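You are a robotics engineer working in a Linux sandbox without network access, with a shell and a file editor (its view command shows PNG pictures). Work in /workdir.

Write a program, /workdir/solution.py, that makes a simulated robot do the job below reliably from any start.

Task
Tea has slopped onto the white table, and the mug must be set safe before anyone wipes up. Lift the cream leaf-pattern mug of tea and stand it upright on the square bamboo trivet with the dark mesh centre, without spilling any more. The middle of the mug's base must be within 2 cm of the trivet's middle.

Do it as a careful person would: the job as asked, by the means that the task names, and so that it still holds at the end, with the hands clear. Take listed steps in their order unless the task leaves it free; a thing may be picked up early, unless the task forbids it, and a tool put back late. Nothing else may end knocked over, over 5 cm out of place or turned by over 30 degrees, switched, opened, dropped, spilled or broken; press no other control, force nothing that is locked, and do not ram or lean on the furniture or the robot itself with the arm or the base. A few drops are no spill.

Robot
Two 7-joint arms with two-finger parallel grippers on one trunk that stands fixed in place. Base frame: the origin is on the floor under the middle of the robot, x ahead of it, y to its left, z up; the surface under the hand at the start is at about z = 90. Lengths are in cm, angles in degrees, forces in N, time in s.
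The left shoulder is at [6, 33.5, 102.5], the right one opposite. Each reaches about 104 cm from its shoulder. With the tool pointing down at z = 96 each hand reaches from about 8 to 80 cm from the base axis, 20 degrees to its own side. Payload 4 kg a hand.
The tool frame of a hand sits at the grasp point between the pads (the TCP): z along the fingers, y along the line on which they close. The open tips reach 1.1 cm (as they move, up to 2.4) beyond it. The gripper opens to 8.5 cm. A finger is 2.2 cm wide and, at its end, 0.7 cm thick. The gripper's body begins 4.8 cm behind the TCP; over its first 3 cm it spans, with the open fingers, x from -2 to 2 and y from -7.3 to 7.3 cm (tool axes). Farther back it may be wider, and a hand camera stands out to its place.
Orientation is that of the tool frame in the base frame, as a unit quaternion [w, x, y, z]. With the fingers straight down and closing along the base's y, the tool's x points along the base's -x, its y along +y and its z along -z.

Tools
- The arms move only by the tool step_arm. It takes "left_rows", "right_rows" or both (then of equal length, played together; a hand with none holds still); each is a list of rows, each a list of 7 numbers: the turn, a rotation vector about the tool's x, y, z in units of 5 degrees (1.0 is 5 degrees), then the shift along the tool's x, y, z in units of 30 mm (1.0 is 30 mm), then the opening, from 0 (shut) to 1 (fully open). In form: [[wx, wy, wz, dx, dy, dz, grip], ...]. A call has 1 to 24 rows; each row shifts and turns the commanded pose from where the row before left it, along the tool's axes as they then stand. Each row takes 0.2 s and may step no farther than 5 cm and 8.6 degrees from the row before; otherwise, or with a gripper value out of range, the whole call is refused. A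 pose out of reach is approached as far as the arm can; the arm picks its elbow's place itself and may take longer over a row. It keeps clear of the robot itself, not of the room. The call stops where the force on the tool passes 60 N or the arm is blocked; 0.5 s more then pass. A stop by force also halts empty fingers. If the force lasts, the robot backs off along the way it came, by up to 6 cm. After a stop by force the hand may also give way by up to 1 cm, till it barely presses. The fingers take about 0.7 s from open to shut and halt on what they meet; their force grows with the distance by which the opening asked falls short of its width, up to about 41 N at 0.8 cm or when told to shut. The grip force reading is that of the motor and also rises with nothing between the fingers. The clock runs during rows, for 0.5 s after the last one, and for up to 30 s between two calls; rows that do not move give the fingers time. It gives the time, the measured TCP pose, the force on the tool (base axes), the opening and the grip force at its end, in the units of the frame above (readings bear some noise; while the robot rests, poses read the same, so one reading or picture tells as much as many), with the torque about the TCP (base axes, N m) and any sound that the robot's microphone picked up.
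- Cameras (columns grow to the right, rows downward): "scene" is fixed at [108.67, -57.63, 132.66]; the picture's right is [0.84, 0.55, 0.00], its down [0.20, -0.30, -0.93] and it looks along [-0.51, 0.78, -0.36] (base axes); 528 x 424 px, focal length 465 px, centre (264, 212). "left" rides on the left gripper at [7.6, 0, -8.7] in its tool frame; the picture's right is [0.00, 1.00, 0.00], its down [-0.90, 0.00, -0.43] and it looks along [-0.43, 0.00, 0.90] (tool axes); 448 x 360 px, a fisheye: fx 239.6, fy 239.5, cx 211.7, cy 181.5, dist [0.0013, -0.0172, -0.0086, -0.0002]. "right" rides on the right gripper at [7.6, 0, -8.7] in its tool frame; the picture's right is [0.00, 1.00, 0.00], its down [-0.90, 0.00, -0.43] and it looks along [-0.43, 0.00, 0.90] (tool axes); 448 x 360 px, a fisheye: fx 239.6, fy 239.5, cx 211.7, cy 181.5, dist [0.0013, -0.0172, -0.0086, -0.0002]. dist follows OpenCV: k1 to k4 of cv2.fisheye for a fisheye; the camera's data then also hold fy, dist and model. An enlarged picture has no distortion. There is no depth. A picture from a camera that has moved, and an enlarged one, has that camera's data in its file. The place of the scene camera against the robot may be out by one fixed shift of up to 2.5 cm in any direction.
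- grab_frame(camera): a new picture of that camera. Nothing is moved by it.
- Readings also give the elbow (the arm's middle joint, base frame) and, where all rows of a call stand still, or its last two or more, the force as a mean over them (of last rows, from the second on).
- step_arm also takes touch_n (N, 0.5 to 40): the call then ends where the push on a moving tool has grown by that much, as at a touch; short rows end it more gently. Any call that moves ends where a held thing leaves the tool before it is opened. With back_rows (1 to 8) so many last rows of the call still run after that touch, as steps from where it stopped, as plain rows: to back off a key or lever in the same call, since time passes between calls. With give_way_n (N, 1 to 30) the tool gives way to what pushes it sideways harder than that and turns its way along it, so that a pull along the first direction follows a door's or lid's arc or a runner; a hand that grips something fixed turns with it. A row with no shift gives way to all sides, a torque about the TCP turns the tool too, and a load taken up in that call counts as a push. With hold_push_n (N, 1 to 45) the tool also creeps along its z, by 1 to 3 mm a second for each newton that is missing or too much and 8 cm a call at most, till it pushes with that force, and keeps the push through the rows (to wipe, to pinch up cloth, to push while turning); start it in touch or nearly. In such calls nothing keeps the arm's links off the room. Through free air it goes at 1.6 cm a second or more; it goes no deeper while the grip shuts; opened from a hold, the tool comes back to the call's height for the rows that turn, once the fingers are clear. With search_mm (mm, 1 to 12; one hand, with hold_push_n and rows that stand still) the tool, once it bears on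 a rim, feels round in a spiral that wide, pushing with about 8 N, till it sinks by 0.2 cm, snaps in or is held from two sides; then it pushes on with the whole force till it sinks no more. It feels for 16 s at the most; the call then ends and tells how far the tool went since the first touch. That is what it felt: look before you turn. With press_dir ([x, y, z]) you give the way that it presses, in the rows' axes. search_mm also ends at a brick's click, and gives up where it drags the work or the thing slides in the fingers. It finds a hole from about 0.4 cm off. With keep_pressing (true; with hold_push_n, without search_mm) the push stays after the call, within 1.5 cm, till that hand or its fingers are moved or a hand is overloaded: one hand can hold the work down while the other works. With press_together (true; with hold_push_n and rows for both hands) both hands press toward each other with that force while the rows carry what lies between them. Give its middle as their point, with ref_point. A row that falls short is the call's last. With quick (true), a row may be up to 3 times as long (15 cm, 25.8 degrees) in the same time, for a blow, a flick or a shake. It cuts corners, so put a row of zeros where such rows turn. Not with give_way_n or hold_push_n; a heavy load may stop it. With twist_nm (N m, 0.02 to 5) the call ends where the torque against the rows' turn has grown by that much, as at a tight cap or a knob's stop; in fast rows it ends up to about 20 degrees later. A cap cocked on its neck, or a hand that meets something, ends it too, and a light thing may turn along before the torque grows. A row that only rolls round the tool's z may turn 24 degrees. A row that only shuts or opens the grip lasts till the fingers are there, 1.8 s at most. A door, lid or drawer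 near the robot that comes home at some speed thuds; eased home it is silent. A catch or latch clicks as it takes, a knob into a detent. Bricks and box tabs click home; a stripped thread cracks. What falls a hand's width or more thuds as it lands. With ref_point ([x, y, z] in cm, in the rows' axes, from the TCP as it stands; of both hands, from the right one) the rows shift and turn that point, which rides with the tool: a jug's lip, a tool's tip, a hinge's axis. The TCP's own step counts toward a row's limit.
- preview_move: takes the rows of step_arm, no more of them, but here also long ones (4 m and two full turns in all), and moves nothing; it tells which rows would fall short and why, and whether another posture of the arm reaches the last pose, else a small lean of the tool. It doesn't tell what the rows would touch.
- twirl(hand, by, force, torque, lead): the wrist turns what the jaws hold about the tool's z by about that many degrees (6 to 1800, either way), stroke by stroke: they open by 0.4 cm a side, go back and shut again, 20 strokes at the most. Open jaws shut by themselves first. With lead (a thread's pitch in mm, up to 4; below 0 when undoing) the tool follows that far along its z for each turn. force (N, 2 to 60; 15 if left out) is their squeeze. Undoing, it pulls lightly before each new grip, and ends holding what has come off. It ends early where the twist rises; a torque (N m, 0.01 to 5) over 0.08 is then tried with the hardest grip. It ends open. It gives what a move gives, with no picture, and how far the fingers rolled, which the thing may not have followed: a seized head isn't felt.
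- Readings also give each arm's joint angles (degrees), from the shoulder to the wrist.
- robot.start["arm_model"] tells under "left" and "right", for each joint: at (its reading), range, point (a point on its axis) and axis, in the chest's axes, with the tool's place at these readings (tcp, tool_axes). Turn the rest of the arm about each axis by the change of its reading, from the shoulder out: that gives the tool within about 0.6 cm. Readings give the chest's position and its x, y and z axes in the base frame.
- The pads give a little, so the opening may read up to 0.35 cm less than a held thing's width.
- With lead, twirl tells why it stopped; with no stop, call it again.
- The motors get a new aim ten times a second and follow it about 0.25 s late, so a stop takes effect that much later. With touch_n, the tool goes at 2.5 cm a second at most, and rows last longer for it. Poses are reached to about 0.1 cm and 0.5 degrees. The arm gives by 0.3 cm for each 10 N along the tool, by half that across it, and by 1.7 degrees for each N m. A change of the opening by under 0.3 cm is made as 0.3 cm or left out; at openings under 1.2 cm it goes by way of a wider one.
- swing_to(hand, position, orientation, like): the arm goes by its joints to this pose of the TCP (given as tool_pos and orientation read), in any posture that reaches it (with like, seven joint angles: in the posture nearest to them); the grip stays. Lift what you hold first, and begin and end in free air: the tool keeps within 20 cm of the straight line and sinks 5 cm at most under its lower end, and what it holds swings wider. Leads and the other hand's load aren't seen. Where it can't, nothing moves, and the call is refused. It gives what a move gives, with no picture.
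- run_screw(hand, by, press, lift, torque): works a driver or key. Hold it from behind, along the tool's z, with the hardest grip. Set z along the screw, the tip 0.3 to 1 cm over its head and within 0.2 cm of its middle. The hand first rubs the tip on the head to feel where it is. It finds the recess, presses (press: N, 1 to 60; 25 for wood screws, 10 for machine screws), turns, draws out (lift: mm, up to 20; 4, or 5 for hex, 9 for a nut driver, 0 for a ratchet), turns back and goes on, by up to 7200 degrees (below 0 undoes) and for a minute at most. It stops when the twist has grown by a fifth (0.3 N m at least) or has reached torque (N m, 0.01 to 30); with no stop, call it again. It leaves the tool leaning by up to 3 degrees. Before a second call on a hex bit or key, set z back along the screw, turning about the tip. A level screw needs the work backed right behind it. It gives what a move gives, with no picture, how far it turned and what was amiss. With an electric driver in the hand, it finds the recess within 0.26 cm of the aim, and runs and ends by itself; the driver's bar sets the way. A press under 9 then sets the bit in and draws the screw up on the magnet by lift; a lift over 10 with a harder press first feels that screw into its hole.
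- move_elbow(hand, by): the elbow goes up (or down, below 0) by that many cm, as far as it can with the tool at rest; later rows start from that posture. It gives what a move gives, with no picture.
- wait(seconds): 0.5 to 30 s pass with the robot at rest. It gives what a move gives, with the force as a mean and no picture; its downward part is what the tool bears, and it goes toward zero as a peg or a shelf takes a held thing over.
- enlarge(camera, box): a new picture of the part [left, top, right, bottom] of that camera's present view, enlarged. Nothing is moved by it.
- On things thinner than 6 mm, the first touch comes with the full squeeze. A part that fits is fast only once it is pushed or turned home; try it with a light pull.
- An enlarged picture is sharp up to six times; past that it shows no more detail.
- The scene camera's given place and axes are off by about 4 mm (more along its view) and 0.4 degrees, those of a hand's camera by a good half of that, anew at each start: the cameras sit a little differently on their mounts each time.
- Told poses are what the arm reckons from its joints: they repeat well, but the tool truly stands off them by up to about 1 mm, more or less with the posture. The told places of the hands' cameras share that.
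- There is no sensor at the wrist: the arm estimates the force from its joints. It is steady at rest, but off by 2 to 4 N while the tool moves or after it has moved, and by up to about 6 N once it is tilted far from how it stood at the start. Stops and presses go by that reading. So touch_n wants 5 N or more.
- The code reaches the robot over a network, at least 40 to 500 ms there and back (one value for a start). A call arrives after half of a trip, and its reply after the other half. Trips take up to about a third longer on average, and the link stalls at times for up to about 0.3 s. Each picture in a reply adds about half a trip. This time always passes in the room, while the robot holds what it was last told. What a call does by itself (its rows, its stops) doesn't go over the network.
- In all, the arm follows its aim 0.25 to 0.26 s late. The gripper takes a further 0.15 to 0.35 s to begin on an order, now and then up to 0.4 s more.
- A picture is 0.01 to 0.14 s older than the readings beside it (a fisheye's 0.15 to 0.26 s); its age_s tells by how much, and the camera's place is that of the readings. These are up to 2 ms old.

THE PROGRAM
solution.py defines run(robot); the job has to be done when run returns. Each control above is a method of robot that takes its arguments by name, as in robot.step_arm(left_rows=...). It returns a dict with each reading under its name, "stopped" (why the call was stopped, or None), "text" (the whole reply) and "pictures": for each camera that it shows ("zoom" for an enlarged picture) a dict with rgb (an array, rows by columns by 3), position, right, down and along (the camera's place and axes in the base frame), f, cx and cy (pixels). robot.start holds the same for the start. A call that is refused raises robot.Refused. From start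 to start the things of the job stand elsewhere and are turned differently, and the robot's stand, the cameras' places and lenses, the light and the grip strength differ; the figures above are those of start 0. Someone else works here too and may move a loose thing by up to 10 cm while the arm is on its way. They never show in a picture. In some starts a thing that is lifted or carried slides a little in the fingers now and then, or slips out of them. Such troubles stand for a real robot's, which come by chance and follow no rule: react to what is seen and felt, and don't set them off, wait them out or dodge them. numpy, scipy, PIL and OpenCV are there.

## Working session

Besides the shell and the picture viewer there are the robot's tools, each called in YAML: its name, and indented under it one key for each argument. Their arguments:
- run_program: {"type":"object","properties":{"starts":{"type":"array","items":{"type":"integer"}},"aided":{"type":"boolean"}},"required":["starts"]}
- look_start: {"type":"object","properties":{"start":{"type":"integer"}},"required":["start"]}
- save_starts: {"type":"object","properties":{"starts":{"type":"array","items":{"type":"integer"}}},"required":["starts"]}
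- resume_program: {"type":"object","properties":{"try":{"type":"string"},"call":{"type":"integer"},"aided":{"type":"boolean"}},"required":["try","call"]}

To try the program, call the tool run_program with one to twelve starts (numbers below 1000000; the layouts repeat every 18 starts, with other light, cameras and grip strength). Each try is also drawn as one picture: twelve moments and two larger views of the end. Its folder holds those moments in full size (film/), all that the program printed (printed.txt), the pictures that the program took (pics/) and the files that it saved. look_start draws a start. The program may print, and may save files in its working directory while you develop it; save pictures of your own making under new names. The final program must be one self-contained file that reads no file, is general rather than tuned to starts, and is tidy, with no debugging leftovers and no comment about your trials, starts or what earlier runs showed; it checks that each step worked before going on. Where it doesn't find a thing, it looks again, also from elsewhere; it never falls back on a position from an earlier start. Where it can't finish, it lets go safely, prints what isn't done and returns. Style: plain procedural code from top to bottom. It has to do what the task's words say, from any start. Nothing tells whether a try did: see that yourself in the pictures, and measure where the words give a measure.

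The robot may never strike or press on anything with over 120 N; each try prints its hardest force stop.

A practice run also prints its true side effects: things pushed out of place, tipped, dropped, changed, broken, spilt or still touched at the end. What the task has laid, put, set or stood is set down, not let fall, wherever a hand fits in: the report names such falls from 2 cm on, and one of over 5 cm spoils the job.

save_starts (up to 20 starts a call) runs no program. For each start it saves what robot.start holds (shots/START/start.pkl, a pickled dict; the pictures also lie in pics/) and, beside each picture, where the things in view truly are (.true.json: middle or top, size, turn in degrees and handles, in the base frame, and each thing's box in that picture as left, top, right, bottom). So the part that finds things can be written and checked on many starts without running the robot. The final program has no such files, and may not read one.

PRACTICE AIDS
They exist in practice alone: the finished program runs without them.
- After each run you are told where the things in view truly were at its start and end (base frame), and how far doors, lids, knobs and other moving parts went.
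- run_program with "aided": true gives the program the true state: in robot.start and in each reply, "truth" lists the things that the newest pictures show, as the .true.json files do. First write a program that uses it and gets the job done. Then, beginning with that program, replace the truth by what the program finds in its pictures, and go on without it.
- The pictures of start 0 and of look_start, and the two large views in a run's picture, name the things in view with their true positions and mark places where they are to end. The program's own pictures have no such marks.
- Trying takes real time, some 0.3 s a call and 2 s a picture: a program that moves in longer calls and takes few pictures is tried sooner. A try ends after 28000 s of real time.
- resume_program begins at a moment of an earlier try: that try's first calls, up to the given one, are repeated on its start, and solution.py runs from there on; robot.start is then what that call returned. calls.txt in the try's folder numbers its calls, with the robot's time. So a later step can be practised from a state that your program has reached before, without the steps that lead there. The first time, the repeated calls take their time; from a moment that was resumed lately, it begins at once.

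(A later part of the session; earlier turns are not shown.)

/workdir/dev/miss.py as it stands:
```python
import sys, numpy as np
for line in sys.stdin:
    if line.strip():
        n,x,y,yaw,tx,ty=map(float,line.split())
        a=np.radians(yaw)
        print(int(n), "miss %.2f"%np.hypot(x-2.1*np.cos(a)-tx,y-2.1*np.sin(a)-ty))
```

run_program:
  starts: [504,505,506,507,508,509,510,511,512]
  aided: false

```text
start 504: the program ran to its end; ended at 218 s after 111 calls; force stops 0; side effects: none; picture: runs/029_start504/film.png
truly, at the start (base frame, cm): leaf pattern mug middle [65.5, -8.0, 94.7], turned 57.0 degrees; bamboo trivet top [97.1, 19.4, 90.9], turned -83.0 degrees; paper napkin middle [65.0, -44.2, 91.2], its own corners [[65.3, -32.1, 91.1], [53.2, -41.8, 91.2], [64.6, -56.2, 91.0], [76.8, -46.6, 91.2]], 100% lying open; paper napkin middle [65.3, -44.3, 91.5], its own corners [[65.2, -32.8, 93.2], [53.4, -42.2, 91.4], [65.3, -56.3, 91.4], [77.1, -46.3, 91.5]], 100% lying open; paper napkin middle [65.6, -44.3, 91.3], its own corners [[65.4, -32.3, 91.3], [53.7, -42.4, 91.3], [65.8, -56.3, 91.2], [77.5, -46.2, 91.3]], 100% lying open; paper napkin middle [65.2, -44.1, 90.8], its own corners [[65.3, -32.0, 90.8], [53.3, -41.9, 90.8], [65.0, -56.1, 90.7], [77.0, -46.2, 90.8]], 100% lying open; paper napkin middle [65.5, -44.5, 90.9], its own corners [[65.2, -32.4, 90.9], [53.6, -42.7, 90.9], [65.7, -56.5, 90.8], [77.3, -46.3, 90.9]], 100% lying open; paper napkin middle [65.4, -44.6, 90.7], its own corners [[65.3, -32.5, 90.7], [53.5, -42.7, 90.6], [65.6, -56.6, 90.5], [77.3, -46.4, 90.7]], 100% lying open; paper napkin middle [65.2, -44.4, 90.4], its own corners [[65.5, -32.3, 90.4], [53.4, -42.0, 90.4], [64.9, -56.4, 90.2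], [77.0, -46.7, 90.4]], 100% lying open; paper napkin middle [65.2, -43.9, 90.3], its own corners [[65.4, -31.9, 90.3], [53.4, -41.6, 90.3], [65.0, -55.9, 90.1], [77.0, -46.1, 90.3]], 100% lying open; paper napkin middle [65.3, -44.0, 90.1], its own corners [[65.0, -32.0, 90.1], [53.4, -42.3, 90.0], [65.6, -56.1, 89.9], [77.2, -45.8, 90.1]], 100% lying open
truly, at the end (base frame, cm): leaf pattern mug middle [98.2, 21.2, 95.6], turned 53.0 degrees; bamboo trivet top [97.1, 19.4, 90.9], turned -84.0 degrees
The fingers have slid on the mug; setting the mug down for a new grip.
Done: the mug stands 0.2 cm from the trivet's middle.

start 505: the program ran to its end; ended at 174 s after 110 calls; force stops 0; side effects: none; picture: runs/029_start505/film.png
truly, at the start (base frame, cm): leaf pattern mug middle [44.7, -20.9, 94.7], turned 57.0 degrees; bamboo trivet top [79.3, 7.8, 90.9], turned -67.0 degrees
truly, at the end (base frame, cm): leaf pattern mug middle [80.8, 8.9, 95.6], turned 32.0 degrees; bamboo trivet top [79.3, 7.8, 90.9], turned -67.0 degrees
The fingers have slid on the mug; setting the mug down for a new grip.
Done: the mug stands 0.1 cm from the trivet's middle.

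start 506: the program ran to its end; ended at 94 s after 73 calls; force stops 0; side effects: none; picture: runs/029_start506/film.png
truly, at the start (base frame, cm): leaf pattern mug middle [80.4, -33.3, 94.7], turned 57.0 degrees; bamboo trivet top [95.7, -7.3, 90.9], turned -19.0 degrees; paper napkin middle [65.0, -44.2, 91.2], its own corners [[65.3, -32.1, 91.1], [53.2, -41.8, 91.2], [64.6, -56.2, 91.0], [76.8, -46.6, 91.2]], 100% lying open; paper napkin middle [65.3, -44.3, 91.5], its own corners [[65.2, -32.8, 93.2], [53.4, -42.2, 91.4], [65.3, -56.3, 91.4], [77.1, -46.3, 91.5]], 100% lying open; paper napkin middle [65.2, -44.0, 90.8], its own corners [[65.3, -32.0, 90.8], [53.3, -41.9, 90.8], [65.0, -56.1, 90.7], [77.0, -46.2, 90.8]], 100% lying open; paper napkin middle [65.6, -44.3, 91.3], its own corners [[65.4, -32.3, 91.3], [53.7, -42.4, 91.3], [65.8, -56.3, 91.2], [77.5, -46.2, 91.3]], 100% lying open; paper napkin middle [65.6, -44.4, 91.0], its own corners [[65.6, -32.3, 91.0], [53.7, -42.3, 91.0], [65.5, -56.4, 90.9], [77.4, -46.4, 91.0]], 100% lying open; paper napkin middle [65.5, -44.5, 90.9], its own corners [[65.2, -32.4, 90.9], [53.6, -42.7, 90.9], [65.7, -56.5, 90.8], [77.4, -46.2, 90.9]], 100% lying open; paper napkin middle [65.2, -43.9, 90.3], its own corners [[65.4, -31.9, 90.3], [53.4, -41.6, 90.3], [65.0, -55.9, 90.1], [77.0, -46.1, 90.3]], 100% lying open; paper napkin middle [65.2, -44.4, 90.4], its own corners [[65.6, -32.3, 90.4], [53.4, -42.0, 90.4], [64.9, -56.4, 90.2], [77.0, -46.7, 90.4]], 100% lying open; paper napkin middle [65.4, -44.3, 90.5], its own corners [[65.5, -32.3, 90.5], [53.5, -42.2, 90.5], [65.3, -56.3, 90.4], [77.2, -46.4, 90.5]], 100% lying open; paper napkin middle [65.4, -44.5, 90.7], its own corners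 [[65.3, -32.5, 90.7], [53.6, -42.7, 90.6], [65.6, -56.6, 90.5], [77.3, -46.4, 90.7]], 100% lying open; paper napkin middle [65.3, -44.0, 90.1], its own corners [[65.0, -32.0, 90.1], [53.4, -42.3, 90.0], [65.6, -56.1, 89.9], [77.2, -45.8, 90.1]], 100% lying open; paper napkin middle [65.5, -44.1, 90.2], its own corners [[65.3, -32.1, 90.2], [53.6, -42.3, 90.1], [65.7, -56.1, 90.0], [77.4, -45.9, 90.2]], 100% lying open
truly, at the end (base frame, cm): leaf pattern mug middle [96.9, -5.8, 95.6], turned 55.0 degrees; bamboo trivet top [95.7, -7.3, 90.9], turned -19.0 degrees
Done: the mug stands 0.2 cm from the trivet's middle.

start 507: the program ran to its end; ended at 122 s after 83 calls; force stops 0; side effects: none; picture: runs/029_start507/film.png
truly, at the start (base frame, cm): leaf pattern mug middle [58.9, -32.1, 94.7], turned 57.0 degrees; bamboo trivet top [88.1, -5.0, 90.9], turned 168.0 degrees
truly, at the end (base frame, cm): leaf pattern mug middle [89.5, -3.8, 95.6], turned 40.0 degrees; bamboo trivet top [88.1, -5.0, 90.9], turned 168.0 degrees
Done: the mug stands 0.6 cm from the trivet's middle.

start 508: the program ran to its end; ended at 162 s after 108 calls; force stops 0; side effects: none; picture: runs/029_start508/film.png
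truly, at the start (base frame, cm): leaf pattern mug middle [57.5, -10.3, 94.7], turned 57.0 degrees; bamboo trivet top [98.4, -5.6, 90.9], turned -73.0 degrees
truly, at the end (base frame, cm): leaf pattern mug middle [99.5, -4.7, 95.6], turned 30.0 degrees; bamboo trivet top [98.4, -5.6, 90.9], turned -73.0 degrees
The fingers have slid on the mug; setting the mug down for a new grip.
Done: the mug stands 0.6 cm from the trivet's middle.

start 509: the program ran to its end; ended at 106 s after 70 calls; force stops 0; side effects: none; picture: runs/029_start509/film.png
truly, at the start (base frame, cm): leaf pattern mug middle [55.8, -15.6, 94.7], turned 57.0 degrees; bamboo trivet top [83.2, -20.1, 90.9], turned 34.0 degrees
truly, at the end (base frame, cm): leaf pattern mug middle [85.0, -19.9, 95.6], turned 4.0 degrees; bamboo trivet top [83.2, -20.1, 90.9], turned 34.0 degrees
Done: the mug stands 0.2 cm from the trivet's middle.

start 510: the program ran to its end; ended at 120 s after 75 calls; force stops 0; side effects: none; picture: runs/029_start510/film.png
truly, at the start (base frame, cm): leaf pattern mug middle [62.7, -13.8, 94.7], turned 57.0 degrees; bamboo trivet top [82.9, 13.7, 90.9], turned -39.0 degrees
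truly, at the end (base frame, cm): leaf pattern mug middle [84.0, 15.3, 95.6], turned 39.0 degrees; bamboo trivet top [82.9, 13.8, 90.9], turned -39.0 degrees
Done: the mug stands 0.3 cm from the trivet's middle.

start 511: the program ran to its end; ended at 116 s after 80 calls; force stops 0; side effects: none; picture: runs/029_start511/film.png
truly, at the start (base frame, cm): leaf pattern mug middle [78.6, -24.6, 94.7], turned 57.0 degrees; bamboo trivet top [88.6, 14.0, 90.9], turned -65.0 degrees
truly, at the end (base frame, cm): leaf pattern mug middle [88.9, 15.7, 95.6], turned 55.0 degrees; bamboo trivet top [88.6, 14.0, 90.9], turned -65.0 degrees
Done: the mug stands 0.7 cm from the trivet's middle.

start 512: the program ran to its end; ended at 113 s after 83 calls; force stops 0; side effects: none; picture: runs/029_start512/film.png
truly, at the start (base frame, cm): leaf pattern mug middle [44.9, -16.6, 94.7], turned 57.0 degrees; bamboo trivet top [76.1, 7.8, 90.9], turned -39.0 degrees; bamboo trivet middle [75.9, 7.8, 90.4], turned -35.0 degrees; paper napkin middle [61.4, -47.7, 91.2], its own corners [[61.8, -35.7, 91.1], [49.7, -45.3, 91.2], [61.1, -59.7, 91.0], [73.2, -50.1, 91.2]], 100% lying open; paper napkin middle [61.7, -47.8, 91.5], its own corners [[61.7, -36.3, 93.2], [49.9, -45.7, 91.4], [61.7, -59.8, 91.4], [73.6, -49.8, 91.5]], 100% lying open; paper napkin middle [61.6, -47.6, 90.8], its own corners [[61.8, -35.6, 90.8], [49.8, -45.4, 90.8], [61.5, -59.6, 90.7], [73.5, -49.8, 90.8]], 100% lying open; paper napkin middle [62.1, -47.8, 91.3], its own corners [[61.9, -35.8, 91.3], [50.2, -46.0, 91.3], [62.2, -59.9, 91.2], [74.0, -49.7, 91.3]], 100% lying open; paper napkin middle [61.7, -47.4, 90.3], its own corners [[61.9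, -35.4, 90.3], [49.9, -45.2, 90.3], [61.5, -59.4, 90.1], [73.5, -49.7, 90.3]], 100% lying open; paper napkin middle [61.9, -47.8, 90.5], its own corners [[61.9, -35.8, 90.5], [50.0, -45.7, 90.5], [61.8, -59.9, 90.4], [73.7, -50.0, 90.5]], 100% lying open; paper napkin middle [61.7, -47.9, 90.4], its own corners [[62.0, -35.9, 90.4], [49.9, -45.5, 90.4], [61.4, -59.9, 90.2], [73.5, -50.3, 90.4]], 100% lying open; paper napkin middle [61.8, -47.6, 90.1], its own corners [[61.5, -35.5, 90.1], [49.9, -45.8, 90.0], [62.1, -59.6, 89.9], [73.7, -49.3, 90.1]], 100% lying open; paper napkin middle [62.0, -47.6, 90.2], its own corners [[61.8, -35.6, 90.2], [50.1, -45.8, 90.1], [62.2, -59.7, 90.0], [73.9, -49.5, 90.2]], 100% lying open
truly, at the end (base frame, cm): leaf pattern mug middle [77.7, 8.8, 95.6], turned 24.0 degrees; bamboo trivet top [76.1, 7.8, 90.9], turned -39.0 degrees
Done: the mug stands 0.1 cm from the trivet's middle.
```

run_program:
  starts: [513,514,515,516,517,518,519,520,521]
  aided: false

```text
start 513: the program ran to its end; ended at 150 s after 79 calls; force stops 0; side effects: none; picture: runs/030_start513/film.png
truly, at the start (base frame, cm): leaf pattern mug middle [56.2, -23.6, 94.7], turned 57.0 degrees; bamboo trivet top [92.7, -8.8, 90.9], turned 94.0 degrees; paper napkin middle [65.0, -44.2, 91.2], its own corners [[65.3, -32.1, 91.1], [53.2, -41.8, 91.2], [64.6, -56.2, 91.0], [76.8, -46.6, 91.2]], 100% lying open; paper napkin middle [65.3, -44.3, 91.5], its own corners [[65.2, -32.8, 93.2], [53.4, -42.2, 91.4], [65.3, -56.3, 91.4], [77.1, -46.3, 91.5]], 100% lying open; paper napkin middle [65.2, -44.1, 90.8], its own corners [[65.3, -32.0, 90.8], [53.3, -41.9, 90.8], [65.0, -56.1, 90.7], [77.0, -46.2, 90.8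]], 100% lying open; paper napkin middle [65.6, -44.3, 91.3], its own corners [[65.4, -32.3, 91.3], [53.7, -42.4, 91.3], [65.8, -56.3, 91.2], [77.5, -46.2, 91.3]], 100% lying open; paper napkin middle [65.6, -44.4, 91.0], its own corners [[65.6, -32.4, 91.0], [53.7, -42.3, 91.0], [65.5, -56.4, 90.9], [77.4, -46.5, 91.0]], 100% lying open; paper napkin middle [65.5, -44.5, 90.9], its own corners [[65.2, -32.4, 90.9], [53.6, -42.7, 90.9], [65.7, -56.5, 90.8], [77.3, -46.3, 90.9]], 100% lying open; paper napkin middle [65.2, -43.9, 90.3], its own corners [[65.4, -31.9, 90.3], [53.4, -41.6, 90.3], [65.0, -55.9, 90.1], [77.0, -46.1, 90.3]], 100% lying open; paper napkin middle [65.4, -44.3, 90.5], its own corners [[65.5, -32.3, 90.5], [53.5, -42.2, 90.5], [65.3, -56.3, 90.4], [77.2, -46.4, 90.5]], 100% lying open; paper napkin middle [65.4, -44.6, 90.7], its own corners [[65.3, -32.5, 90.7], [53.5, -42.7, 90.6], [65.6, -56.6, 90.5], [77.3, -46.4, 90.7]], 100% lying open; paper napkin middle [65.5, -44.1, 90.2], its own corners [[65.3, -32.1, 90.2], [53.6, -42.3, 90.1], [65.7, -56.1, 90.0], [77.4, -45.9, 90.2]], 100% lying open
truly, at the end (base frame, cm): leaf pattern mug middle [94.7, -7.9, 95.6], turned 27.0 degrees; bamboo trivet top [92.7, -8.8, 90.9], turned 94.0 degrees
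Done: the mug stands 0.1 cm from the trivet's middle.

start 514: the program ran to its end; ended at 100 s after 76 calls; force stops 0; side effects: none; picture: runs/030_start514/film.png
truly, at the start (base frame, cm): leaf pattern mug middle [49.0, -14.2, 94.7], turned 57.0 degrees; bamboo trivet top [71.7, 5.2, 90.9], turned -44.0 degrees; paper napkin middle [65.0, -44.2, 91.2], its own corners [[65.3, -32.1, 91.1], [53.2, -41.8, 91.2], [64.6, -56.2, 91.0], [76.8, -46.6, 91.2]], 100% lying open; paper napkin middle [65.3, -44.3, 91.5], its own corners [[65.2, -32.8, 93.2], [53.4, -42.2, 91.4], [65.3, -56.3, 91.4], [77.1, -46.3, 91.5]], 100% lying open; paper napkin middle [65.2, -44.1, 90.8], its own corners [[65.3, -32.0, 90.8], [53.3, -41.9, 90.8], [65.0, -56.1, 90.7], [77.0, -46.2, 90.8]], 100% lying open; paper napkin middle [65.6, -44.3, 91.3], its own corners [[65.4, -32.3, 91.3], [53.7, -42.4, 91.3], [65.8, -56.3, 91.2], [77.5, -46.2, 91.3]], 100% lying open; paper napkin middle [65.2, -43.9, 90.3], its own corners [[65.4, -31.9, 90.3], [53.4, -41.6, 90.3], [65.0, -55.9, 90.1], [77.0, -46.1, 90.3]], 100% lying open; paper napkin middle [65.2, -44.4, 90.4], its own corners [[65.5, -32.3, 90.4], [53.4, -42.0, 90.4], [64.9, -56.4, 90.2], [77.0, -46.7, 90.4]], 100% lying open; paper napkin middle [65.3, -44.0, 90.1], its own corners [[65.0, -32.0, 90.1], [53.4, -42.3, 90.0], [65.6, -56.1, 89.9], [77.2, -45.8, 90.1]], 100% lying open
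truly, at the end (base frame, cm): leaf pattern mug middle [73.1, 6.5, 95.6], turned 37.0 degrees; bamboo trivet top [71.7, 5.2, 90.9], turned -44.0 degrees
Done: the mug stands 0.1 cm from the trivet's middle.

start 515: the program ran to its end; ended at 103 s after 81 calls; force stops 0; side effects: none; picture: runs/030_start515/film.png
truly, at the start (base frame, cm): leaf pattern mug middle [86.1, -21.3, 94.7], turned 102.0 degrees; bamboo trivet top [73.5, 17.4, 90.9], turned 129.0 degrees; small table bin middle [50.5, 43.5, 96.5], turned -90.0 degrees; bamboo trivet middle [73.6, 17.4, 90.4], turned 134.0 degrees
truly, at the end (base frame, cm): leaf pattern mug middle [73.1, 19.7, 95.6], turned 97.0 degrees; bamboo trivet top [73.5, 17.4, 90.9], turned 129.0 degrees; small table bin middle [50.5, 43.5, 96.5], turned -90.0 degrees
Done: the mug stands 0.2 cm from the trivet's middle.

start 516: the program ran to its end; ended at 117 s after 78 calls; force stops 0; side effects: none; picture: runs/030_start516/film.png
truly, at the start (base frame, cm): leaf pattern mug middle [56.9, -19.9, 94.7], turned 57.0 degrees; bamboo trivet top [84.3, 10.6, 90.9], turned 82.0 degrees; paper napkin middle [61.7, -47.8, 91.5], its own corners [[61.7, -36.3, 93.2], [49.9, -45.7, 91.4], [61.7, -59.8, 91.4], [73.6, -49.8, 91.5]], 100% lying open; paper napkin middle [61.4, -47.7, 91.2], its own corners [[61.8, -35.7, 91.1], [49.7, -45.3, 91.2], [61.1, -59.7, 91.0], [73.2, -50.1, 91.2]], 100% lying open; paper napkin middle [62.1, -47.8, 91.3], its own corners [[61.9, -35.8, 91.3], [50.2, -46.0, 91.3], [62.2, -59.9, 91.2], [74.0, -49.7, 91.3]], 100% lying open; paper napkin middle [61.6, -47.6, 90.8], its own corners [[61.8, -35.6, 90.8], [49.8, -45.4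, 90.8], [61.5, -59.6, 90.7], [73.5, -49.8, 90.8]], 100% lying open; paper napkin middle [61.9, -48.0, 90.9], its own corners [[61.7, -36.0, 90.9], [50.0, -46.2, 90.9], [62.2, -60.0, 90.8], [73.8, -49.8, 90.9]], 100% lying open; paper napkin middle [62.0, -47.9, 91.0], its own corners [[62.1, -35.9, 91.0], [50.2, -45.8, 91.0], [62.0, -59.9, 90.9], [73.9, -50.0, 91.0]], 100% lying open; paper napkin middle [61.9, -48.1, 90.7], its own corners [[61.7, -36.1, 90.7], [50.0, -46.2, 90.6], [62.1, -60.1, 90.5], [73.8, -50.0, 90.7]], 100% lying open; paper napkin middle [61.7, -47.9, 90.4], its own corners [[62.0, -35.9, 90.4], [49.9, -45.5, 90.4], [61.4, -59.9, 90.2], [73.5, -50.3, 90.4]], 100% lying open; paper napkin middle [61.9, -47.8, 90.5], its own corners [[61.9, -35.8, 90.5], [50.0, -45.7, 90.5], [61.8, -59.9, 90.4], [73.7, -50.0, 90.5]], 100% lying open; paper napkin middle [61.7, -47.4, 90.3], its own corners [[61.9, -35.4, 90.3], [49.9, -45.2, 90.3], [61.5, -59.4, 90.1], [73.5, -49.7, 90.3]], 100% lying open; paper napkin middle [61.8, -47.6, 90.1], its own corners [[61.5, -35.5, 90.1], [49.9, -45.8, 90.0], [62.1, -59.6, 89.9], [73.7, -49.3, 90.1]], 100% lying open; paper napkin middle [62.0, -47.6, 90.2], its own corners [[61.8, -35.6, 90.2], [50.1, -45.8, 90.1], [62.2, -59.7, 90.0], [73.9, -49.5, 90.2]], 100% lying open
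truly, at the end (base frame, cm): leaf pattern mug middle [85.9, 11.8, 95.6], turned 39.0 degrees; bamboo trivet top [84.3, 10.6, 90.9], turned 82.0 degrees
Done: the mug stands 0.1 cm from the trivet's middle.

start 517: the program ran to its end; ended at 112 s after 82 calls; force stops 0; side effects: none; picture: runs/030_start517/film.png
truly, at the start (base frame, cm): leaf pattern mug middle [72.3, -18.2, 94.7], turned 102.0 degrees; bamboo trivet top [76.6, 23.8, 90.9], turned 140.0 degrees; bamboo trivet middle [76.7, 23.8, 90.4], turned 144.0 degrees
truly, at the end (base frame, cm): leaf pattern mug middle [76.2, 25.8, 95.6], turned 101.0 degrees; bamboo trivet top [76.6, 23.8, 90.9], turned 140.0 degrees
Done: the mug stands 0.1 cm from the trivet's middle.

start 518: the program ran to its end; ended at 137 s after 100 calls; force stops 0; side effects: none; picture: runs/030_start518/film.png
truly, at the start (base frame, cm): leaf pattern mug middle [68.0, 4.9, 94.7], turned 57.0 degrees; bamboo trivet top [93.9, -2.1, 90.9], turned -4.0 degrees; paper napkin middle [61.4, -47.7, 91.2], its own corners [[61.8, -35.7, 91.1], [49.7, -45.3, 91.2], [61.1, -59.7, 91.0], [73.2, -50.1, 91.2]], 100% lying open; paper napkin middle [61.7, -47.8, 91.5], its own corners [[61.7, -36.3, 93.2], [49.9, -45.8, 91.4], [61.7, -59.8, 91.4], [73.6, -49.8, 91.5]], 100% lying open; paper napkin middle [61.6, -47.6, 90.8], its own corners [[61.8, -35.6, 90.8], [49.8, -45.4, 90.8], [61.5, -59.6, 90.7], [73.5, -49.8, 90.8]], 100% lying open; paper napkin middle [62.1, -47.8, 91.3], its own corners [[61.9, -35.8, 91.3], [50.2, -46.0, 91.3], [62.2, -59.9, 91.2], [73.9, -49.7, 91.3]], 100% lying open; paper napkin middle [61.7, -47.4, 90.3], its own corners [[61.9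, -35.4, 90.3], [49.8, -45.2, 90.3], [61.5, -59.4, 90.1], [73.5, -49.7, 90.3]], 100% lying open; paper napkin middle [61.8, -47.9, 90.5], its own corners [[61.9, -35.8, 90.5], [50.0, -45.7, 90.5], [61.8, -59.9, 90.4], [73.7, -50.0, 90.5]], 100% lying open; paper napkin middle [61.7, -47.9, 90.4], its own corners [[62.0, -35.9, 90.4], [49.9, -45.5, 90.4], [61.4, -59.9, 90.2], [73.5, -50.3, 90.4]], 100% lying open; paper napkin middle [61.7, -47.6, 90.1], its own corners [[61.5, -35.6, 90.1], [49.8, -45.8, 90.0], [62.0, -59.6, 89.9], [73.6, -49.3, 90.1]], 100% lying open; paper napkin middle [62.0, -47.6, 90.2], its own corners [[61.8, -35.6, 90.2], [50.1, -45.8, 90.1], [62.2, -59.7, 90.0], [73.9, -49.5, 90.2]], 100% lying open
truly, at the end (base frame, cm): leaf pattern mug middle [94.9, -0.6, 95.6], turned 52.0 degrees; bamboo trivet top [93.9, -2.1, 90.9], turned -4.0 degrees
The fingers have slid on the mug; setting the mug down for a new grip.
Done: the mug stands 0.1 cm from the trivet's middle.

start 519: the program ran to its end; ended at 111 s after 74 calls; force stops 0; side effects: none; picture: runs/030_start519/film.png
truly, at the start (base frame, cm): leaf pattern mug middle [69.5, -13.8, 94.7], turned 57.0 degrees; bamboo trivet top [93.8, 5.8, 90.9], turned -42.0 degrees
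truly, at the end (base frame, cm): leaf pattern mug middle [95.1, 7.1, 95.6], turned 43.0 degrees; bamboo trivet top [93.8, 5.8, 90.9], turned -42.0 degrees
Done: the mug stands 0.1 cm from the trivet's middle.

start 520: the program ran to its end; ended at 92 s after 62 calls; force stops 0; side effects: none; picture: runs/030_start520/film.png
truly, at the start (base frame, cm): leaf pattern mug middle [80.1, -21.8, 94.7], turned 57.0 degrees; bamboo trivet top [60.2, -16.5, 90.9], turned -140.0 degrees; bamboo trivet middle [60.2, -16.4, 90.4], turned -136.0 degrees
truly, at the end (base frame, cm): leaf pattern mug middle [61.0, -14.7, 95.6], turned 70.0 degrees; bamboo trivet top [60.2, -16.5, 90.9], turned -140.0 degrees
Done: the mug stands 0.2 cm from the trivet's middle.

start 521: the program ran to its end; ended at 98 s after 78 calls; force stops 0; side effects: none; picture: runs/030_start521/film.png
truly, at the start (base frame, cm): leaf pattern mug middle [72.5, 7.8, 94.7], turned 57.0 degrees; bamboo trivet top [86.8, 24.5, 90.9], turned 10.0 degrees
truly, at the end (base frame, cm): leaf pattern mug middle [87.7, 26.0, 95.6], turned 55.0 degrees; bamboo trivet top [86.8, 24.5, 90.9], turned 10.0 degrees
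Done: the mug stands 0.3 cm from the trivet's middle.
```

```bash
cd /workdir; python3 dev/miss.py <<'EOF'
504 98.2 21.2 53 97.1 19.4
505 80.8 8.9 32 79.3 7.8
506 96.9 -5.8 55 95.7 -7.3
507 89.5 -3.8 40 88.1 -5.0
508 99.5 -4.7 30 98.4 -5.6
509 85.0 -19.9 4 83.2 -20.1
510 84.0 15.3 39 82.9 13.8
511 88.9 15.7 55 88.6 14.0
512 77.7 8.8 24 76.1 7.8
EOF
```

```text
504 miss 0.20
505 miss 0.28
506 miss 0.22
507 miss 0.26
508 miss 0.73
509 miss 0.30
510 miss 0.56
511 miss 0.90
512 miss 0.35
```

```bash
cd /workdir; python3 dev/miss.py <<'EOF'
513 94.7 -7.9 27 92.7 -8.8
514 73.1 6.5 37 71.7 5.2
515 73.1 19.7 97 73.5 17.4
516 85.9 11.8 39 84.3 10.6
517 76.2 25.8 101 76.6 23.8
518 94.9 -0.6 52 93.9 -2.1
519 95.1 7.1 43 93.8 5.8
520 61.0 -14.7 70 60.2 -16.5
521 87.7 26.0 55 86.8 24.5
EOF
python3 - <<'EOF'
from PIL import Image, ImageDraw
import glob
ds=sorted(glob.glob('/workdir/runs/029_*')+glob.glob('/workdir/runs/030_*'))
W,H=332,266
sheet=Image.new('RGB',(W*6,H*3))
for i,d in enumerate(ds):
    im=Image.open(d+'/film.png').convert('RGB').crop((71,600,569,1000)).resize((W,H))
    ImageDraw.Draw(im).text((4,4),d.split('_')[-1],fill='red')
    sheet.paste(im,(i%6*W,i//6*H))
sheet.save('/workdir/dev/ends_029_030.png')
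EOF
cmp solution.py runs/030_start521/solution.py && echo same
```

```text
513 miss 0.14
514 miss 0.28
515 miss 0.26
516 miss 0.13
517 miss 0.06
518 miss 0.33
519 miss 0.27
520 miss 0.19
521 miss 0.38
same
```

View /workdir/dev/ends_029_030.png

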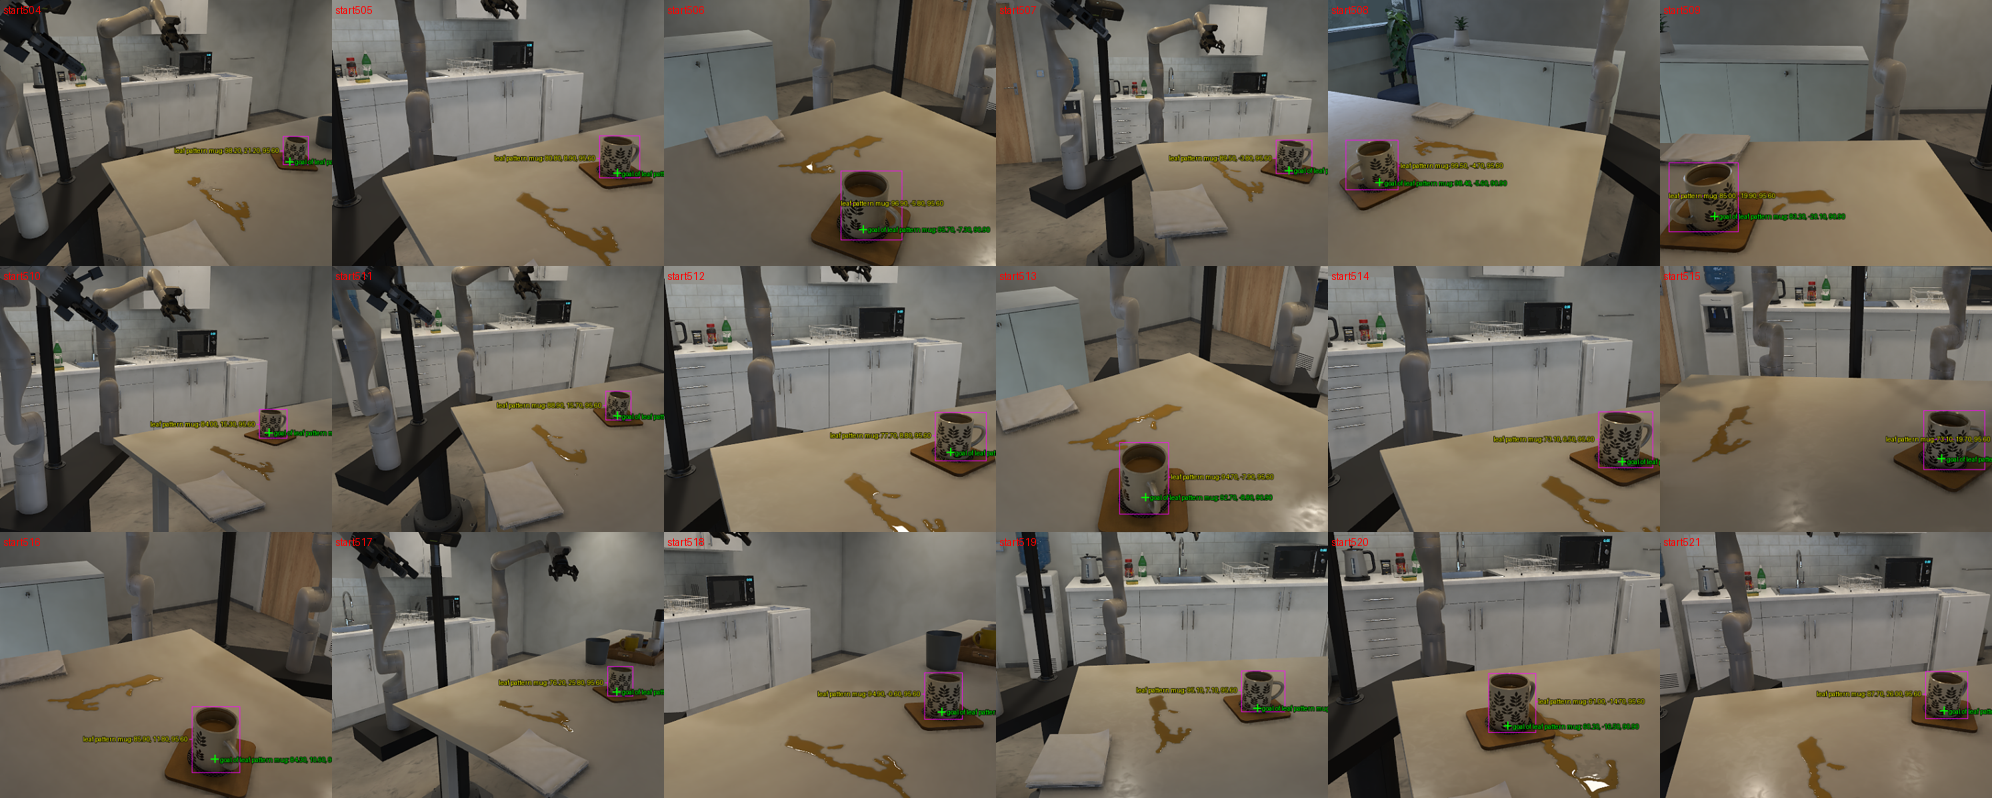

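View /workdir/runs/029_start504/film.png

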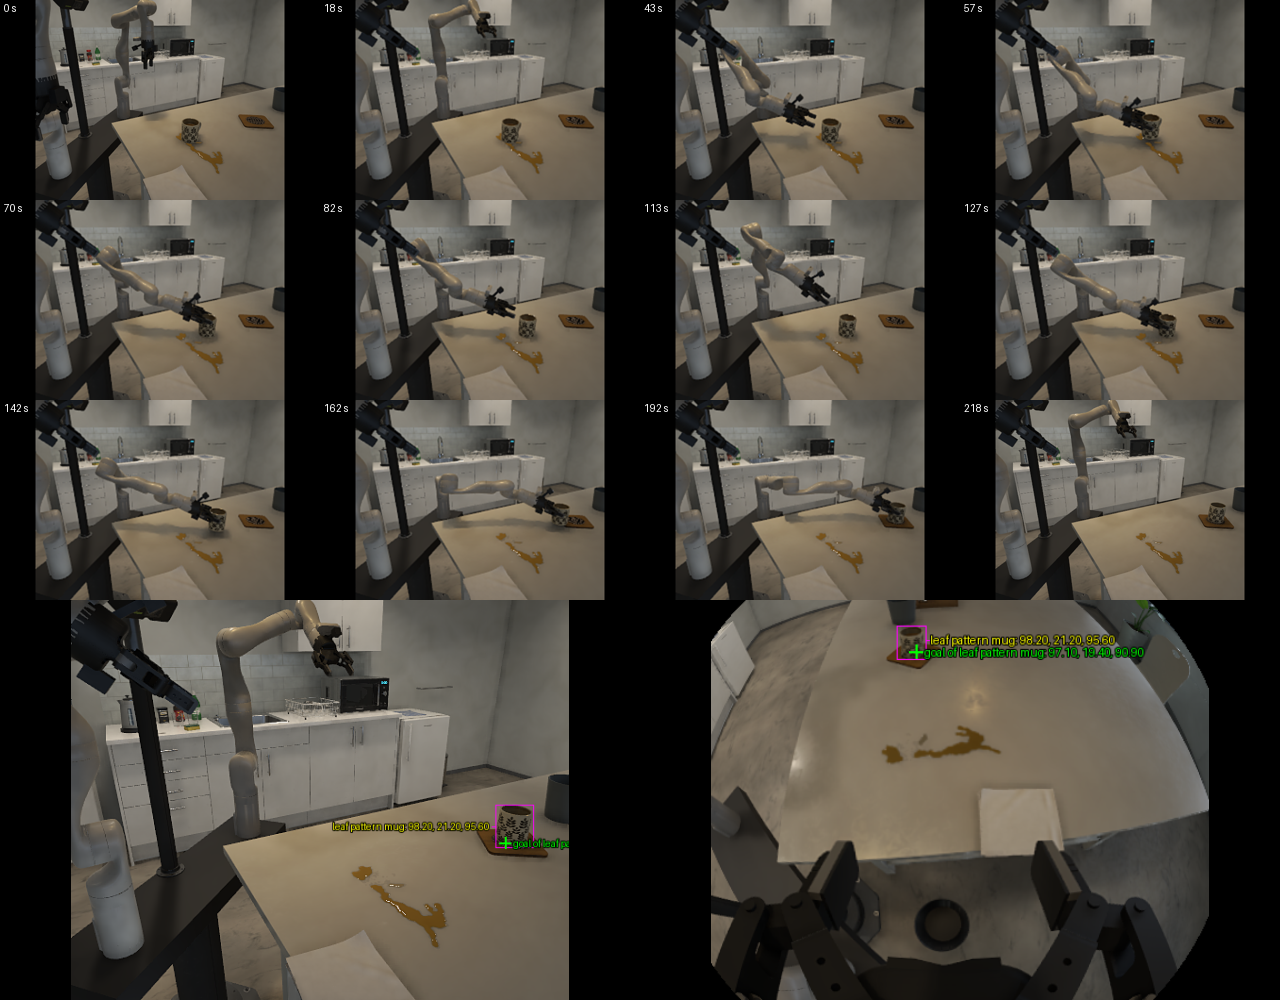

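run_program:
  starts: [900000,900001,900002,900003,900004,900005,900006,900007,900008]
  aided: false

```text
start 900000: the program ran to its end; ended at 167 s after 106 calls; force stops 0; side effects: none; picture: runs/031_start900000/film.png
truly, at the start (base frame, cm): leaf pattern mug middle [65.5, -8.0, 94.7], turned 57.0 degrees; bamboo trivet top [97.1, 19.4, 90.9], turned -83.0 degrees; paper napkin middle [65.3, -44.3, 91.5], its own corners [[65.2, -32.8, 93.2], [53.4, -42.2, 91.4], [65.3, -56.3, 91.4], [77.1, -46.3, 91.5]], 100% lying open; paper napkin middle [65.0, -44.2, 91.2], its own corners [[65.3, -32.1, 91.1], [53.2, -41.8, 91.2], [64.6, -56.2, 91.0], [76.8, -46.6, 91.2]], 100% lying open; paper napkin middle [65.6, -44.3, 91.3], its own corners [[65.4, -32.3, 91.3], [53.7, -42.4, 91.3], [65.8, -56.3, 91.2], [77.5, -46.2, 91.3]], 100% lying open; paper napkin middle [65.2, -44.1, 90.8], its own corners [[65.3, -32.0, 90.8], [53.3, -41.9, 90.8], [65.0, -56.1, 90.7], [77.0, -46.2, 90.8]], 100% lying open; paper napkin middle [65.5, -44.5, 90.9], its own corners [[65.2, -32.4, 90.9], [53.6, -42.7, 90.9], [65.7, -56.5, 90.8], [77.3, -46.3, 90.9]], 100% lying open; paper napkin middle [65.6, -44.4, 91.0], its own corners [[65.6, -32.4, 91.0], [53.7, -42.3, 91.0], [65.5, -56.4, 90.9], [77.4, -46.5, 91.0]], 100% lying open; paper napkin middle [65.4, -44.6, 90.7], its own corners [[65.3, -32.5, 90.7], [53.5, -42.7, 90.6], [65.6, -56.6, 90.5], [77.3, -46.4, 90.7]], 100% lying open; paper napkin middle [65.2, -44.4, 90.4], its own corners [[65.5, -32.3, 90.4], [53.4, -42.0, 90.4], [64.9, -56.4, 90.2], [77.0, -46.7, 90.4]], 100% lying open; paper napkin middle [65.4, -44.3, 90.5], its own corners [[65.5, -32.3, 90.5], [53.5, -42.2, 90.5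], [65.3, -56.3, 90.4], [77.2, -46.4, 90.5]], 100% lying open; paper napkin middle [65.2, -43.9, 90.3], its own corners [[65.4, -31.9, 90.3], [53.4, -41.6, 90.3], [65.0, -55.9, 90.1], [77.0, -46.1, 90.3]], 100% lying open
truly, at the end (base frame, cm): leaf pattern mug middle [98.0, 21.1, 95.6], turned 54.0 degrees; bamboo trivet top [97.1, 19.4, 90.9], turned -83.0 degrees
The fingers have slid on the mug; setting the mug down for a new grip.
Done: the mug stands 0.4 cm from the trivet's middle.

start 900001: the program ran to its end; ended at 103 s after 84 calls; force stops 0; side effects: none; picture: runs/031_start900001/film.png
truly, at the start (base frame, cm): leaf pattern mug middle [44.7, -20.9, 94.7], turned 57.0 degrees; bamboo trivet top [79.3, 7.8, 90.9], turned -67.0 degrees; paper napkin middle [61.4, -47.7, 91.2], its own corners [[61.8, -35.7, 91.1], [49.7, -45.3, 91.2], [61.1, -59.7, 91.0], [73.2, -50.1, 91.2]], 100% lying open; paper napkin middle [61.7, -47.8, 91.5], its own corners [[61.7, -36.3, 93.2], [49.9, -45.7, 91.4], [61.7, -59.8, 91.4], [73.6, -49.8, 91.5]], 100% lying open; paper napkin middle [61.6, -47.6, 90.8], its own corners [[61.8, -35.6, 90.8], [49.8, -45.4, 90.8], [61.5, -59.6, 90.7], [73.5, -49.8, 90.8]], 100% lying open; paper napkin middle [62.1, -47.8, 91.3], its own corners [[61.9, -35.8, 91.3], [50.2, -46.0, 91.3], [62.2, -59.9, 91.2], [74.0, -49.7, 91.3]], 100% lying open; paper napkin middle [61.7, -47.4, 90.3], its own corners [[61.9, -35.4, 90.3], [49.9, -45.2, 90.3], [61.5, -59.4, 90.1], [73.5, -49.7, 90.3]], 100% lying open; paper napkin middle [61.7, -47.9, 90.4], its own corners [[62.0, -35.9, 90.4], [49.9, -45.5, 90.4], [61.4, -59.9, 90.2], [73.5, -50.3, 90.4]], 100% lying open; paper napkin middle [61.8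, -47.6, 90.1], its own corners [[61.5, -35.5, 90.1], [49.9, -45.8, 90.0], [62.1, -59.6, 89.9], [73.7, -49.3, 90.1]], 100% lying open
truly, at the end (base frame, cm): leaf pattern mug middle [81.0, 8.8, 95.6], turned 24.0 degrees; bamboo trivet top [79.3, 7.8, 90.9], turned -67.0 degrees
Done: the mug stands 0.0 cm from the trivet's middle.

start 900002: the program ran to its end; ended at 95 s after 71 calls; force stops 0; side effects: none; picture: runs/031_start900002/film.png
truly, at the start (base frame, cm): leaf pattern mug middle [80.3, -33.3, 94.7], turned 57.0 degrees; bamboo trivet top [95.7, -7.4, 90.9], turned -19.0 degrees; paper napkin middle [65.0, -44.2, 91.2], its own corners [[65.3, -32.1, 91.1], [53.2, -41.8, 91.2], [64.6, -56.2, 91.0], [76.8, -46.6, 91.2]], 100% lying open; paper napkin middle [65.3, -44.3, 91.5], its own corners [[65.2, -32.8, 93.2], [53.4, -42.2, 91.4], [65.3, -56.3, 91.4], [77.1, -46.3, 91.5]], 100% lying open; paper napkin middle [65.2, -44.1, 90.8], its own corners [[65.3, -32.0, 90.8], [53.3, -41.9, 90.8], [65.0, -56.1, 90.7], [77.0, -46.2, 90.8]], 100% lying open; paper napkin middle [65.6, -44.3, 91.3], its own corners [[65.4, -32.3, 91.3], [53.7, -42.4, 91.3], [65.8, -56.3, 91.2], [77.5, -46.2, 91.3]], 100% lying open; paper napkin middle [65.6, -44.4, 91.0], its own corners [[65.6, -32.4, 91.0], [53.7, -42.3, 91.0], [65.5, -56.4, 90.9], [77.4, -46.5, 91.0]], 100% lying open; paper napkin middle [65.2, -43.9, 90.3], its own corners [[65.4, -31.9, 90.3], [53.4, -41.6, 90.3], [65.0, -55.9, 90.1], [77.0, -46.1, 90.3]], 100% lying open; paper napkin middle [65.2, -44.4, 90.4], its own corners [[65.5, -32.3, 90.4], [53.4, -42.0, 90.4], [64.9, -56.4, 90.2], [77.0, -46.7, 90.4]], 100% lying open; paper napkin middle [65.4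, -44.3, 90.5], its own corners [[65.5, -32.3, 90.5], [53.5, -42.2, 90.5], [65.3, -56.3, 90.4], [77.2, -46.4, 90.5]], 100% lying open; paper napkin middle [65.3, -44.0, 90.1], its own corners [[65.0, -32.0, 90.1], [53.4, -42.3, 90.0], [65.6, -56.1, 89.9], [77.2, -45.8, 90.1]], 100% lying open; paper napkin middle [65.5, -44.1, 90.2], its own corners [[65.3, -32.1, 90.2], [53.6, -42.3, 90.1], [65.7, -56.1, 90.0], [77.4, -45.9, 90.2]], 100% lying open
truly, at the end (base frame, cm): leaf pattern mug middle [96.8, -6.0, 95.6], turned 50.0 degrees; bamboo trivet top [95.7, -7.4, 90.9], turned -19.0 degrees
Done: the mug stands 0.1 cm from the trivet's middle.

start 900003: the program ran to its end; ended at 192 s after 149 calls; force stops 0; side effects: none; picture: runs/031_start900003/film.png
truly, at the start (base frame, cm): leaf pattern mug middle [58.9, -32.1, 94.7], turned 57.0 degrees; bamboo trivet top [88.1, -5.0, 90.9], turned 168.0 degrees; paper napkin middle [68.5, -47.7, 91.2], its own corners [[68.9, -35.7, 91.1], [56.7, -45.3, 91.2], [68.1, -59.7, 91.0], [80.3, -50.1, 91.2]], 100% lying open; paper napkin middle [68.8, -47.8, 91.5], its own corners [[68.8, -36.3, 93.2], [57.0, -45.8, 91.4], [68.8, -59.8, 91.4], [80.6, -49.8, 91.5]], 100% lying open; paper napkin middle [68.7, -47.6, 90.8], its own corners [[68.8, -35.6, 90.8], [56.9, -45.4, 90.8], [68.6, -59.6, 90.7], [80.5, -49.8, 90.8]], 100% lying open; paper napkin middle [69.1, -47.8, 91.3], its own corners [[69.0, -35.8, 91.3], [57.3, -46.0, 91.3], [69.3, -59.9, 91.2], [81.0, -49.7, 91.3]], 100% lying open; paper napkin middle [69.1, -47.9, 91.0], its own corners [[69.1, -35.9, 91.0], [57.3, -45.8, 91.0], [69.1, -59.9, 90.9], [81.0, -50.0, 91.0]], 100% lying open; paper napkin middle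 [68.7, -47.4, 90.3], its own corners [[68.9, -35.4, 90.3], [56.9, -45.2, 90.3], [68.5, -59.4, 90.1], [80.6, -49.7, 90.3]], 100% lying open; paper napkin middle [68.9, -47.9, 90.5], its own corners [[69.0, -35.8, 90.5], [57.1, -45.7, 90.5], [68.8, -59.9, 90.4], [80.8, -50.0, 90.5]], 100% lying open
truly, at the end (base frame, cm): leaf pattern mug middle [89.0, -3.2, 95.6], turned 35.0 degrees; bamboo trivet top [88.1, -4.9, 90.9], turned 168.0 degrees
Done: the mug stands 1.1 cm from the trivet's middle.

start 900004: the program ran to its end; ended at 190 s after 118 calls; force stops 0; side effects: none; picture: runs/031_start900004/film.png
truly, at the start (base frame, cm): leaf pattern mug middle [57.5, -10.3, 94.7], turned 57.0 degrees; bamboo trivet top [98.4, -5.6, 90.9], turned -73.0 degrees
truly, at the end (base frame, cm): leaf pattern mug middle [99.4, -5.0, 95.6], turned 11.0 degrees; bamboo trivet top [98.5, -5.6, 90.9], turned -74.0 degrees
The fingers have slid on the mug; setting the mug down for a new grip.
Done: the mug stands 1.1 cm from the trivet's middle.

start 900005: the program ran to its end; ended at 105 s after 72 calls; force stops 0; side effects: none; picture: runs/031_start900005/film.png
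truly, at the start (base frame, cm): leaf pattern mug middle [55.8, -15.6, 94.7], turned 57.0 degrees; bamboo trivet top [83.2, -20.1, 90.9], turned 34.0 degrees; paper napkin middle [68.5, -47.7, 91.2], its own corners [[68.9, -35.7, 91.1], [56.7, -45.3, 91.2], [68.2, -59.7, 91.0], [80.3, -50.1, 91.2]], 100% lying open; paper napkin middle [68.8, -47.8, 91.5], its own corners [[68.8, -36.3, 93.2], [57.0, -45.7, 91.4], [68.8, -59.8, 91.4], [80.6, -49.8, 91.5]], 100% lying open; paper napkin middle [68.7, -47.6, 90.8], its own corners [[68.9, -35.6, 90.8], [56.9, -45.4, 90.8], [68.6, -59.6, 90.7], [80.5, -49.8, 90.8]], 100% lying open; paper napkin middle [69.1, -47.8, 91.3], its own corners [[69.0, -35.8, 91.3], [57.3, -46.0, 91.3], [69.3, -59.9, 91.2], [81.0, -49.7, 91.3]], 100% lying open; paper napkin middle [68.7, -47.4, 90.3], its own corners [[69.0, -35.4, 90.3], [56.9, -45.2, 90.3], [68.5, -59.4, 90.1], [80.6, -49.7, 90.3]], 100% lying open; paper napkin middle [69.1, -47.9, 91.0], its own corners [[69.1, -35.9, 91.0], [57.3, -45.8, 91.0], [69.1, -59.9, 90.9], [81.0, -50.0, 91.0]], 100% lying open; paper napkin middle [69.0, -48.0, 90.9], its own corners [[68.7, -36.0, 90.9], [57.1, -46.2, 90.9], [69.3, -60.0, 90.8], [80.9, -49.8, 90.9]], 100% lying open; paper napkin middle [68.8, -47.9, 90.4], its own corners [[69.1, -35.9, 90.4], [57.0, -45.5, 90.4], [68.4, -59.9, 90.2], [80.6, -50.3, 90.4]], 100% lying open; paper napkin middle [68.9, -47.8, 90.5], its own corners [[69.0, -35.8, 90.5], [57.1, -45.7, 90.5], [68.9, -59.9, 90.4], [80.8, -50.0, 90.5]], 100% lying open; paper napkin middle [68.8, -47.6, 90.1], its own corners [[68.5, -35.5, 90.1], [56.9, -45.8, 90.0], [69.1, -59.6, 89.9], [80.7, -49.3, 90.1]], 100% lying open; paper napkin middle [69.0, -48.1, 90.7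], its own corners [[68.8, -36.1, 90.7], [57.1, -46.2, 90.6], [69.1, -60.1, 90.5], [80.9, -50.0, 90.7]], 100% lying open; bamboo trivet middle [83.2, -20.2, 90.4], turned 39.0 degrees; paper napkin middle [69.1, -47.6, 90.2], its own corners [[68.9, -35.6, 90.2], [57.2, -45.8, 90.1], [69.3, -59.7, 90.0], [81.0, -49.5, 90.2]], 100% lying open
truly, at the end (base frame, cm): leaf pattern mug middle [85.0, -19.9, 95.6], turned 4.0 degrees; bamboo trivet top [83.2, -20.1, 90.9], turned 34.0 degrees
Done: the mug stands 0.3 cm from the trivet's middle.

start 900006: the program ran to its end; ended at 124 s after 76 calls; force stops 0; side effects: none; picture: runs/031_start900006/film.png
truly, at the start (base frame, cm): leaf pattern mug middle [62.7, -13.7, 94.7], turned 57.0 degrees; bamboo trivet top [82.9, 13.7, 90.9], turned -39.0 degrees
truly, at the end (base frame, cm): leaf pattern mug middle [84.0, 14.8, 95.6], turned 42.0 degrees; bamboo trivet top [82.9, 13.8, 90.9], turned -39.0 degrees
Done: the mug stands 0.4 cm from the trivet's middle.

start 900007: the program ran to its end; ended at 180 s after 107 calls; force stops 0; side effects: none; picture: runs/031_start900007/film.png
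truly, at the start (base frame, cm): leaf pattern mug middle [78.6, -24.6, 94.7], turned 57.0 degrees; bamboo trivet top [88.6, 14.0, 90.9], turned -65.0 degrees; paper napkin middle [65.0, -44.2, 91.2], its own corners [[65.3, -32.1, 91.1], [53.2, -41.8, 91.2], [64.6, -56.2, 91.0], [76.8, -46.6, 91.2]], 100% lying open; paper napkin middle [65.3, -44.3, 91.5], its own corners [[65.2, -32.8, 93.2], [53.4, -42.2, 91.4], [65.3, -56.3, 91.4], [77.1, -46.3, 91.5]], 100% lying open; paper napkin middle [65.2, -44.0, 90.8], its own corners [[65.3, -32.0, 90.8], [53.3, -41.9, 90.8], [65.0, -56.1, 90.7], [77.0, -46.2, 90.8]], 100% lying open; paper napkin middle [65.6, -44.3, 91.3], its own corners [[65.4, -32.3, 91.3], [53.7, -42.4, 91.3], [65.8, -56.3, 91.2], [77.5, -46.2, 91.3]], 100% lying open; paper napkin middle [65.2, -43.9, 90.3], its own corners [[65.4, -31.9, 90.3], [53.4, -41.6, 90.3], [65.0, -55.9, 90.1], [77.0, -46.1, 90.3]], 100% lying open; paper napkin middle [65.6, -44.4, 91.0], its own corners [[65.6, -32.3, 91.0], [53.7, -42.3, 91.0], [65.5, -56.4, 90.9], [77.4, -46.4, 91.0]], 100% lying open; paper napkin middle [65.4, -44.3, 90.5], its own corners [[65.5, -32.3, 90.5], [53.5, -42.2, 90.5], [65.3, -56.3, 90.4], [77.2, -46.4, 90.5]], 100% lying open; paper napkin middle [65.2, -44.4, 90.4], its own corners [[65.6, -32.3, 90.4], [53.4, -42.0, 90.4], [64.9, -56.4, 90.2], [77.0, -46.7, 90.4]], 100% lying open; paper napkin middle [65.3, -44.0, 90.1], its own corners [[65.0, -32.0, 90.1], [53.4, -42.3, 90.0], [65.6, -56.1, 89.9], [77.2, -45.8, 90.1]], 100% lying open; paper napkin middle [65.5, -44.1, 90.2], its own corners [[65.3, -32.1, 90.2], [53.6, -42.3, 90.1], [65.7, -56.1, 90.0], [77.4, -45.9, 90.2]], 100% lying open
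truly, at the end (base frame, cm): leaf pattern mug middle [89.1, 15.7, 95.6], turned 56.0 degrees; bamboo trivet top [88.6, 14.0, 90.9], turned -65.0 degrees
The fingers have slid on the mug; setting the mug down for a new grip.
Done: the mug stands 0.5 cm from the trivet's middle.

start 900008: the program ran to its end; ended at 189 s after 108 calls; force stops 0; side effects: none; picture: runs/031_start900008/film.png
truly, at the start (base frame, cm): leaf pattern mug middle [44.9, -16.6, 94.7], turned 57.0 degrees; bamboo trivet top [76.1, 7.8, 90.9], turned -39.0 degrees; bamboo trivet middle [75.9, 7.8, 90.4], turned -35.0 degrees
truly, at the end (base frame, cm): leaf pattern mug middle [77.7, 8.6, 95.6], turned 23.0 degrees; bamboo trivet top [76.1, 7.8, 90.9], turned -39.0 degrees
The fingers have slid on the mug; setting the mug down for a new grip.
Done: the mug stands 0.1 cm from the trivet's middle.
```

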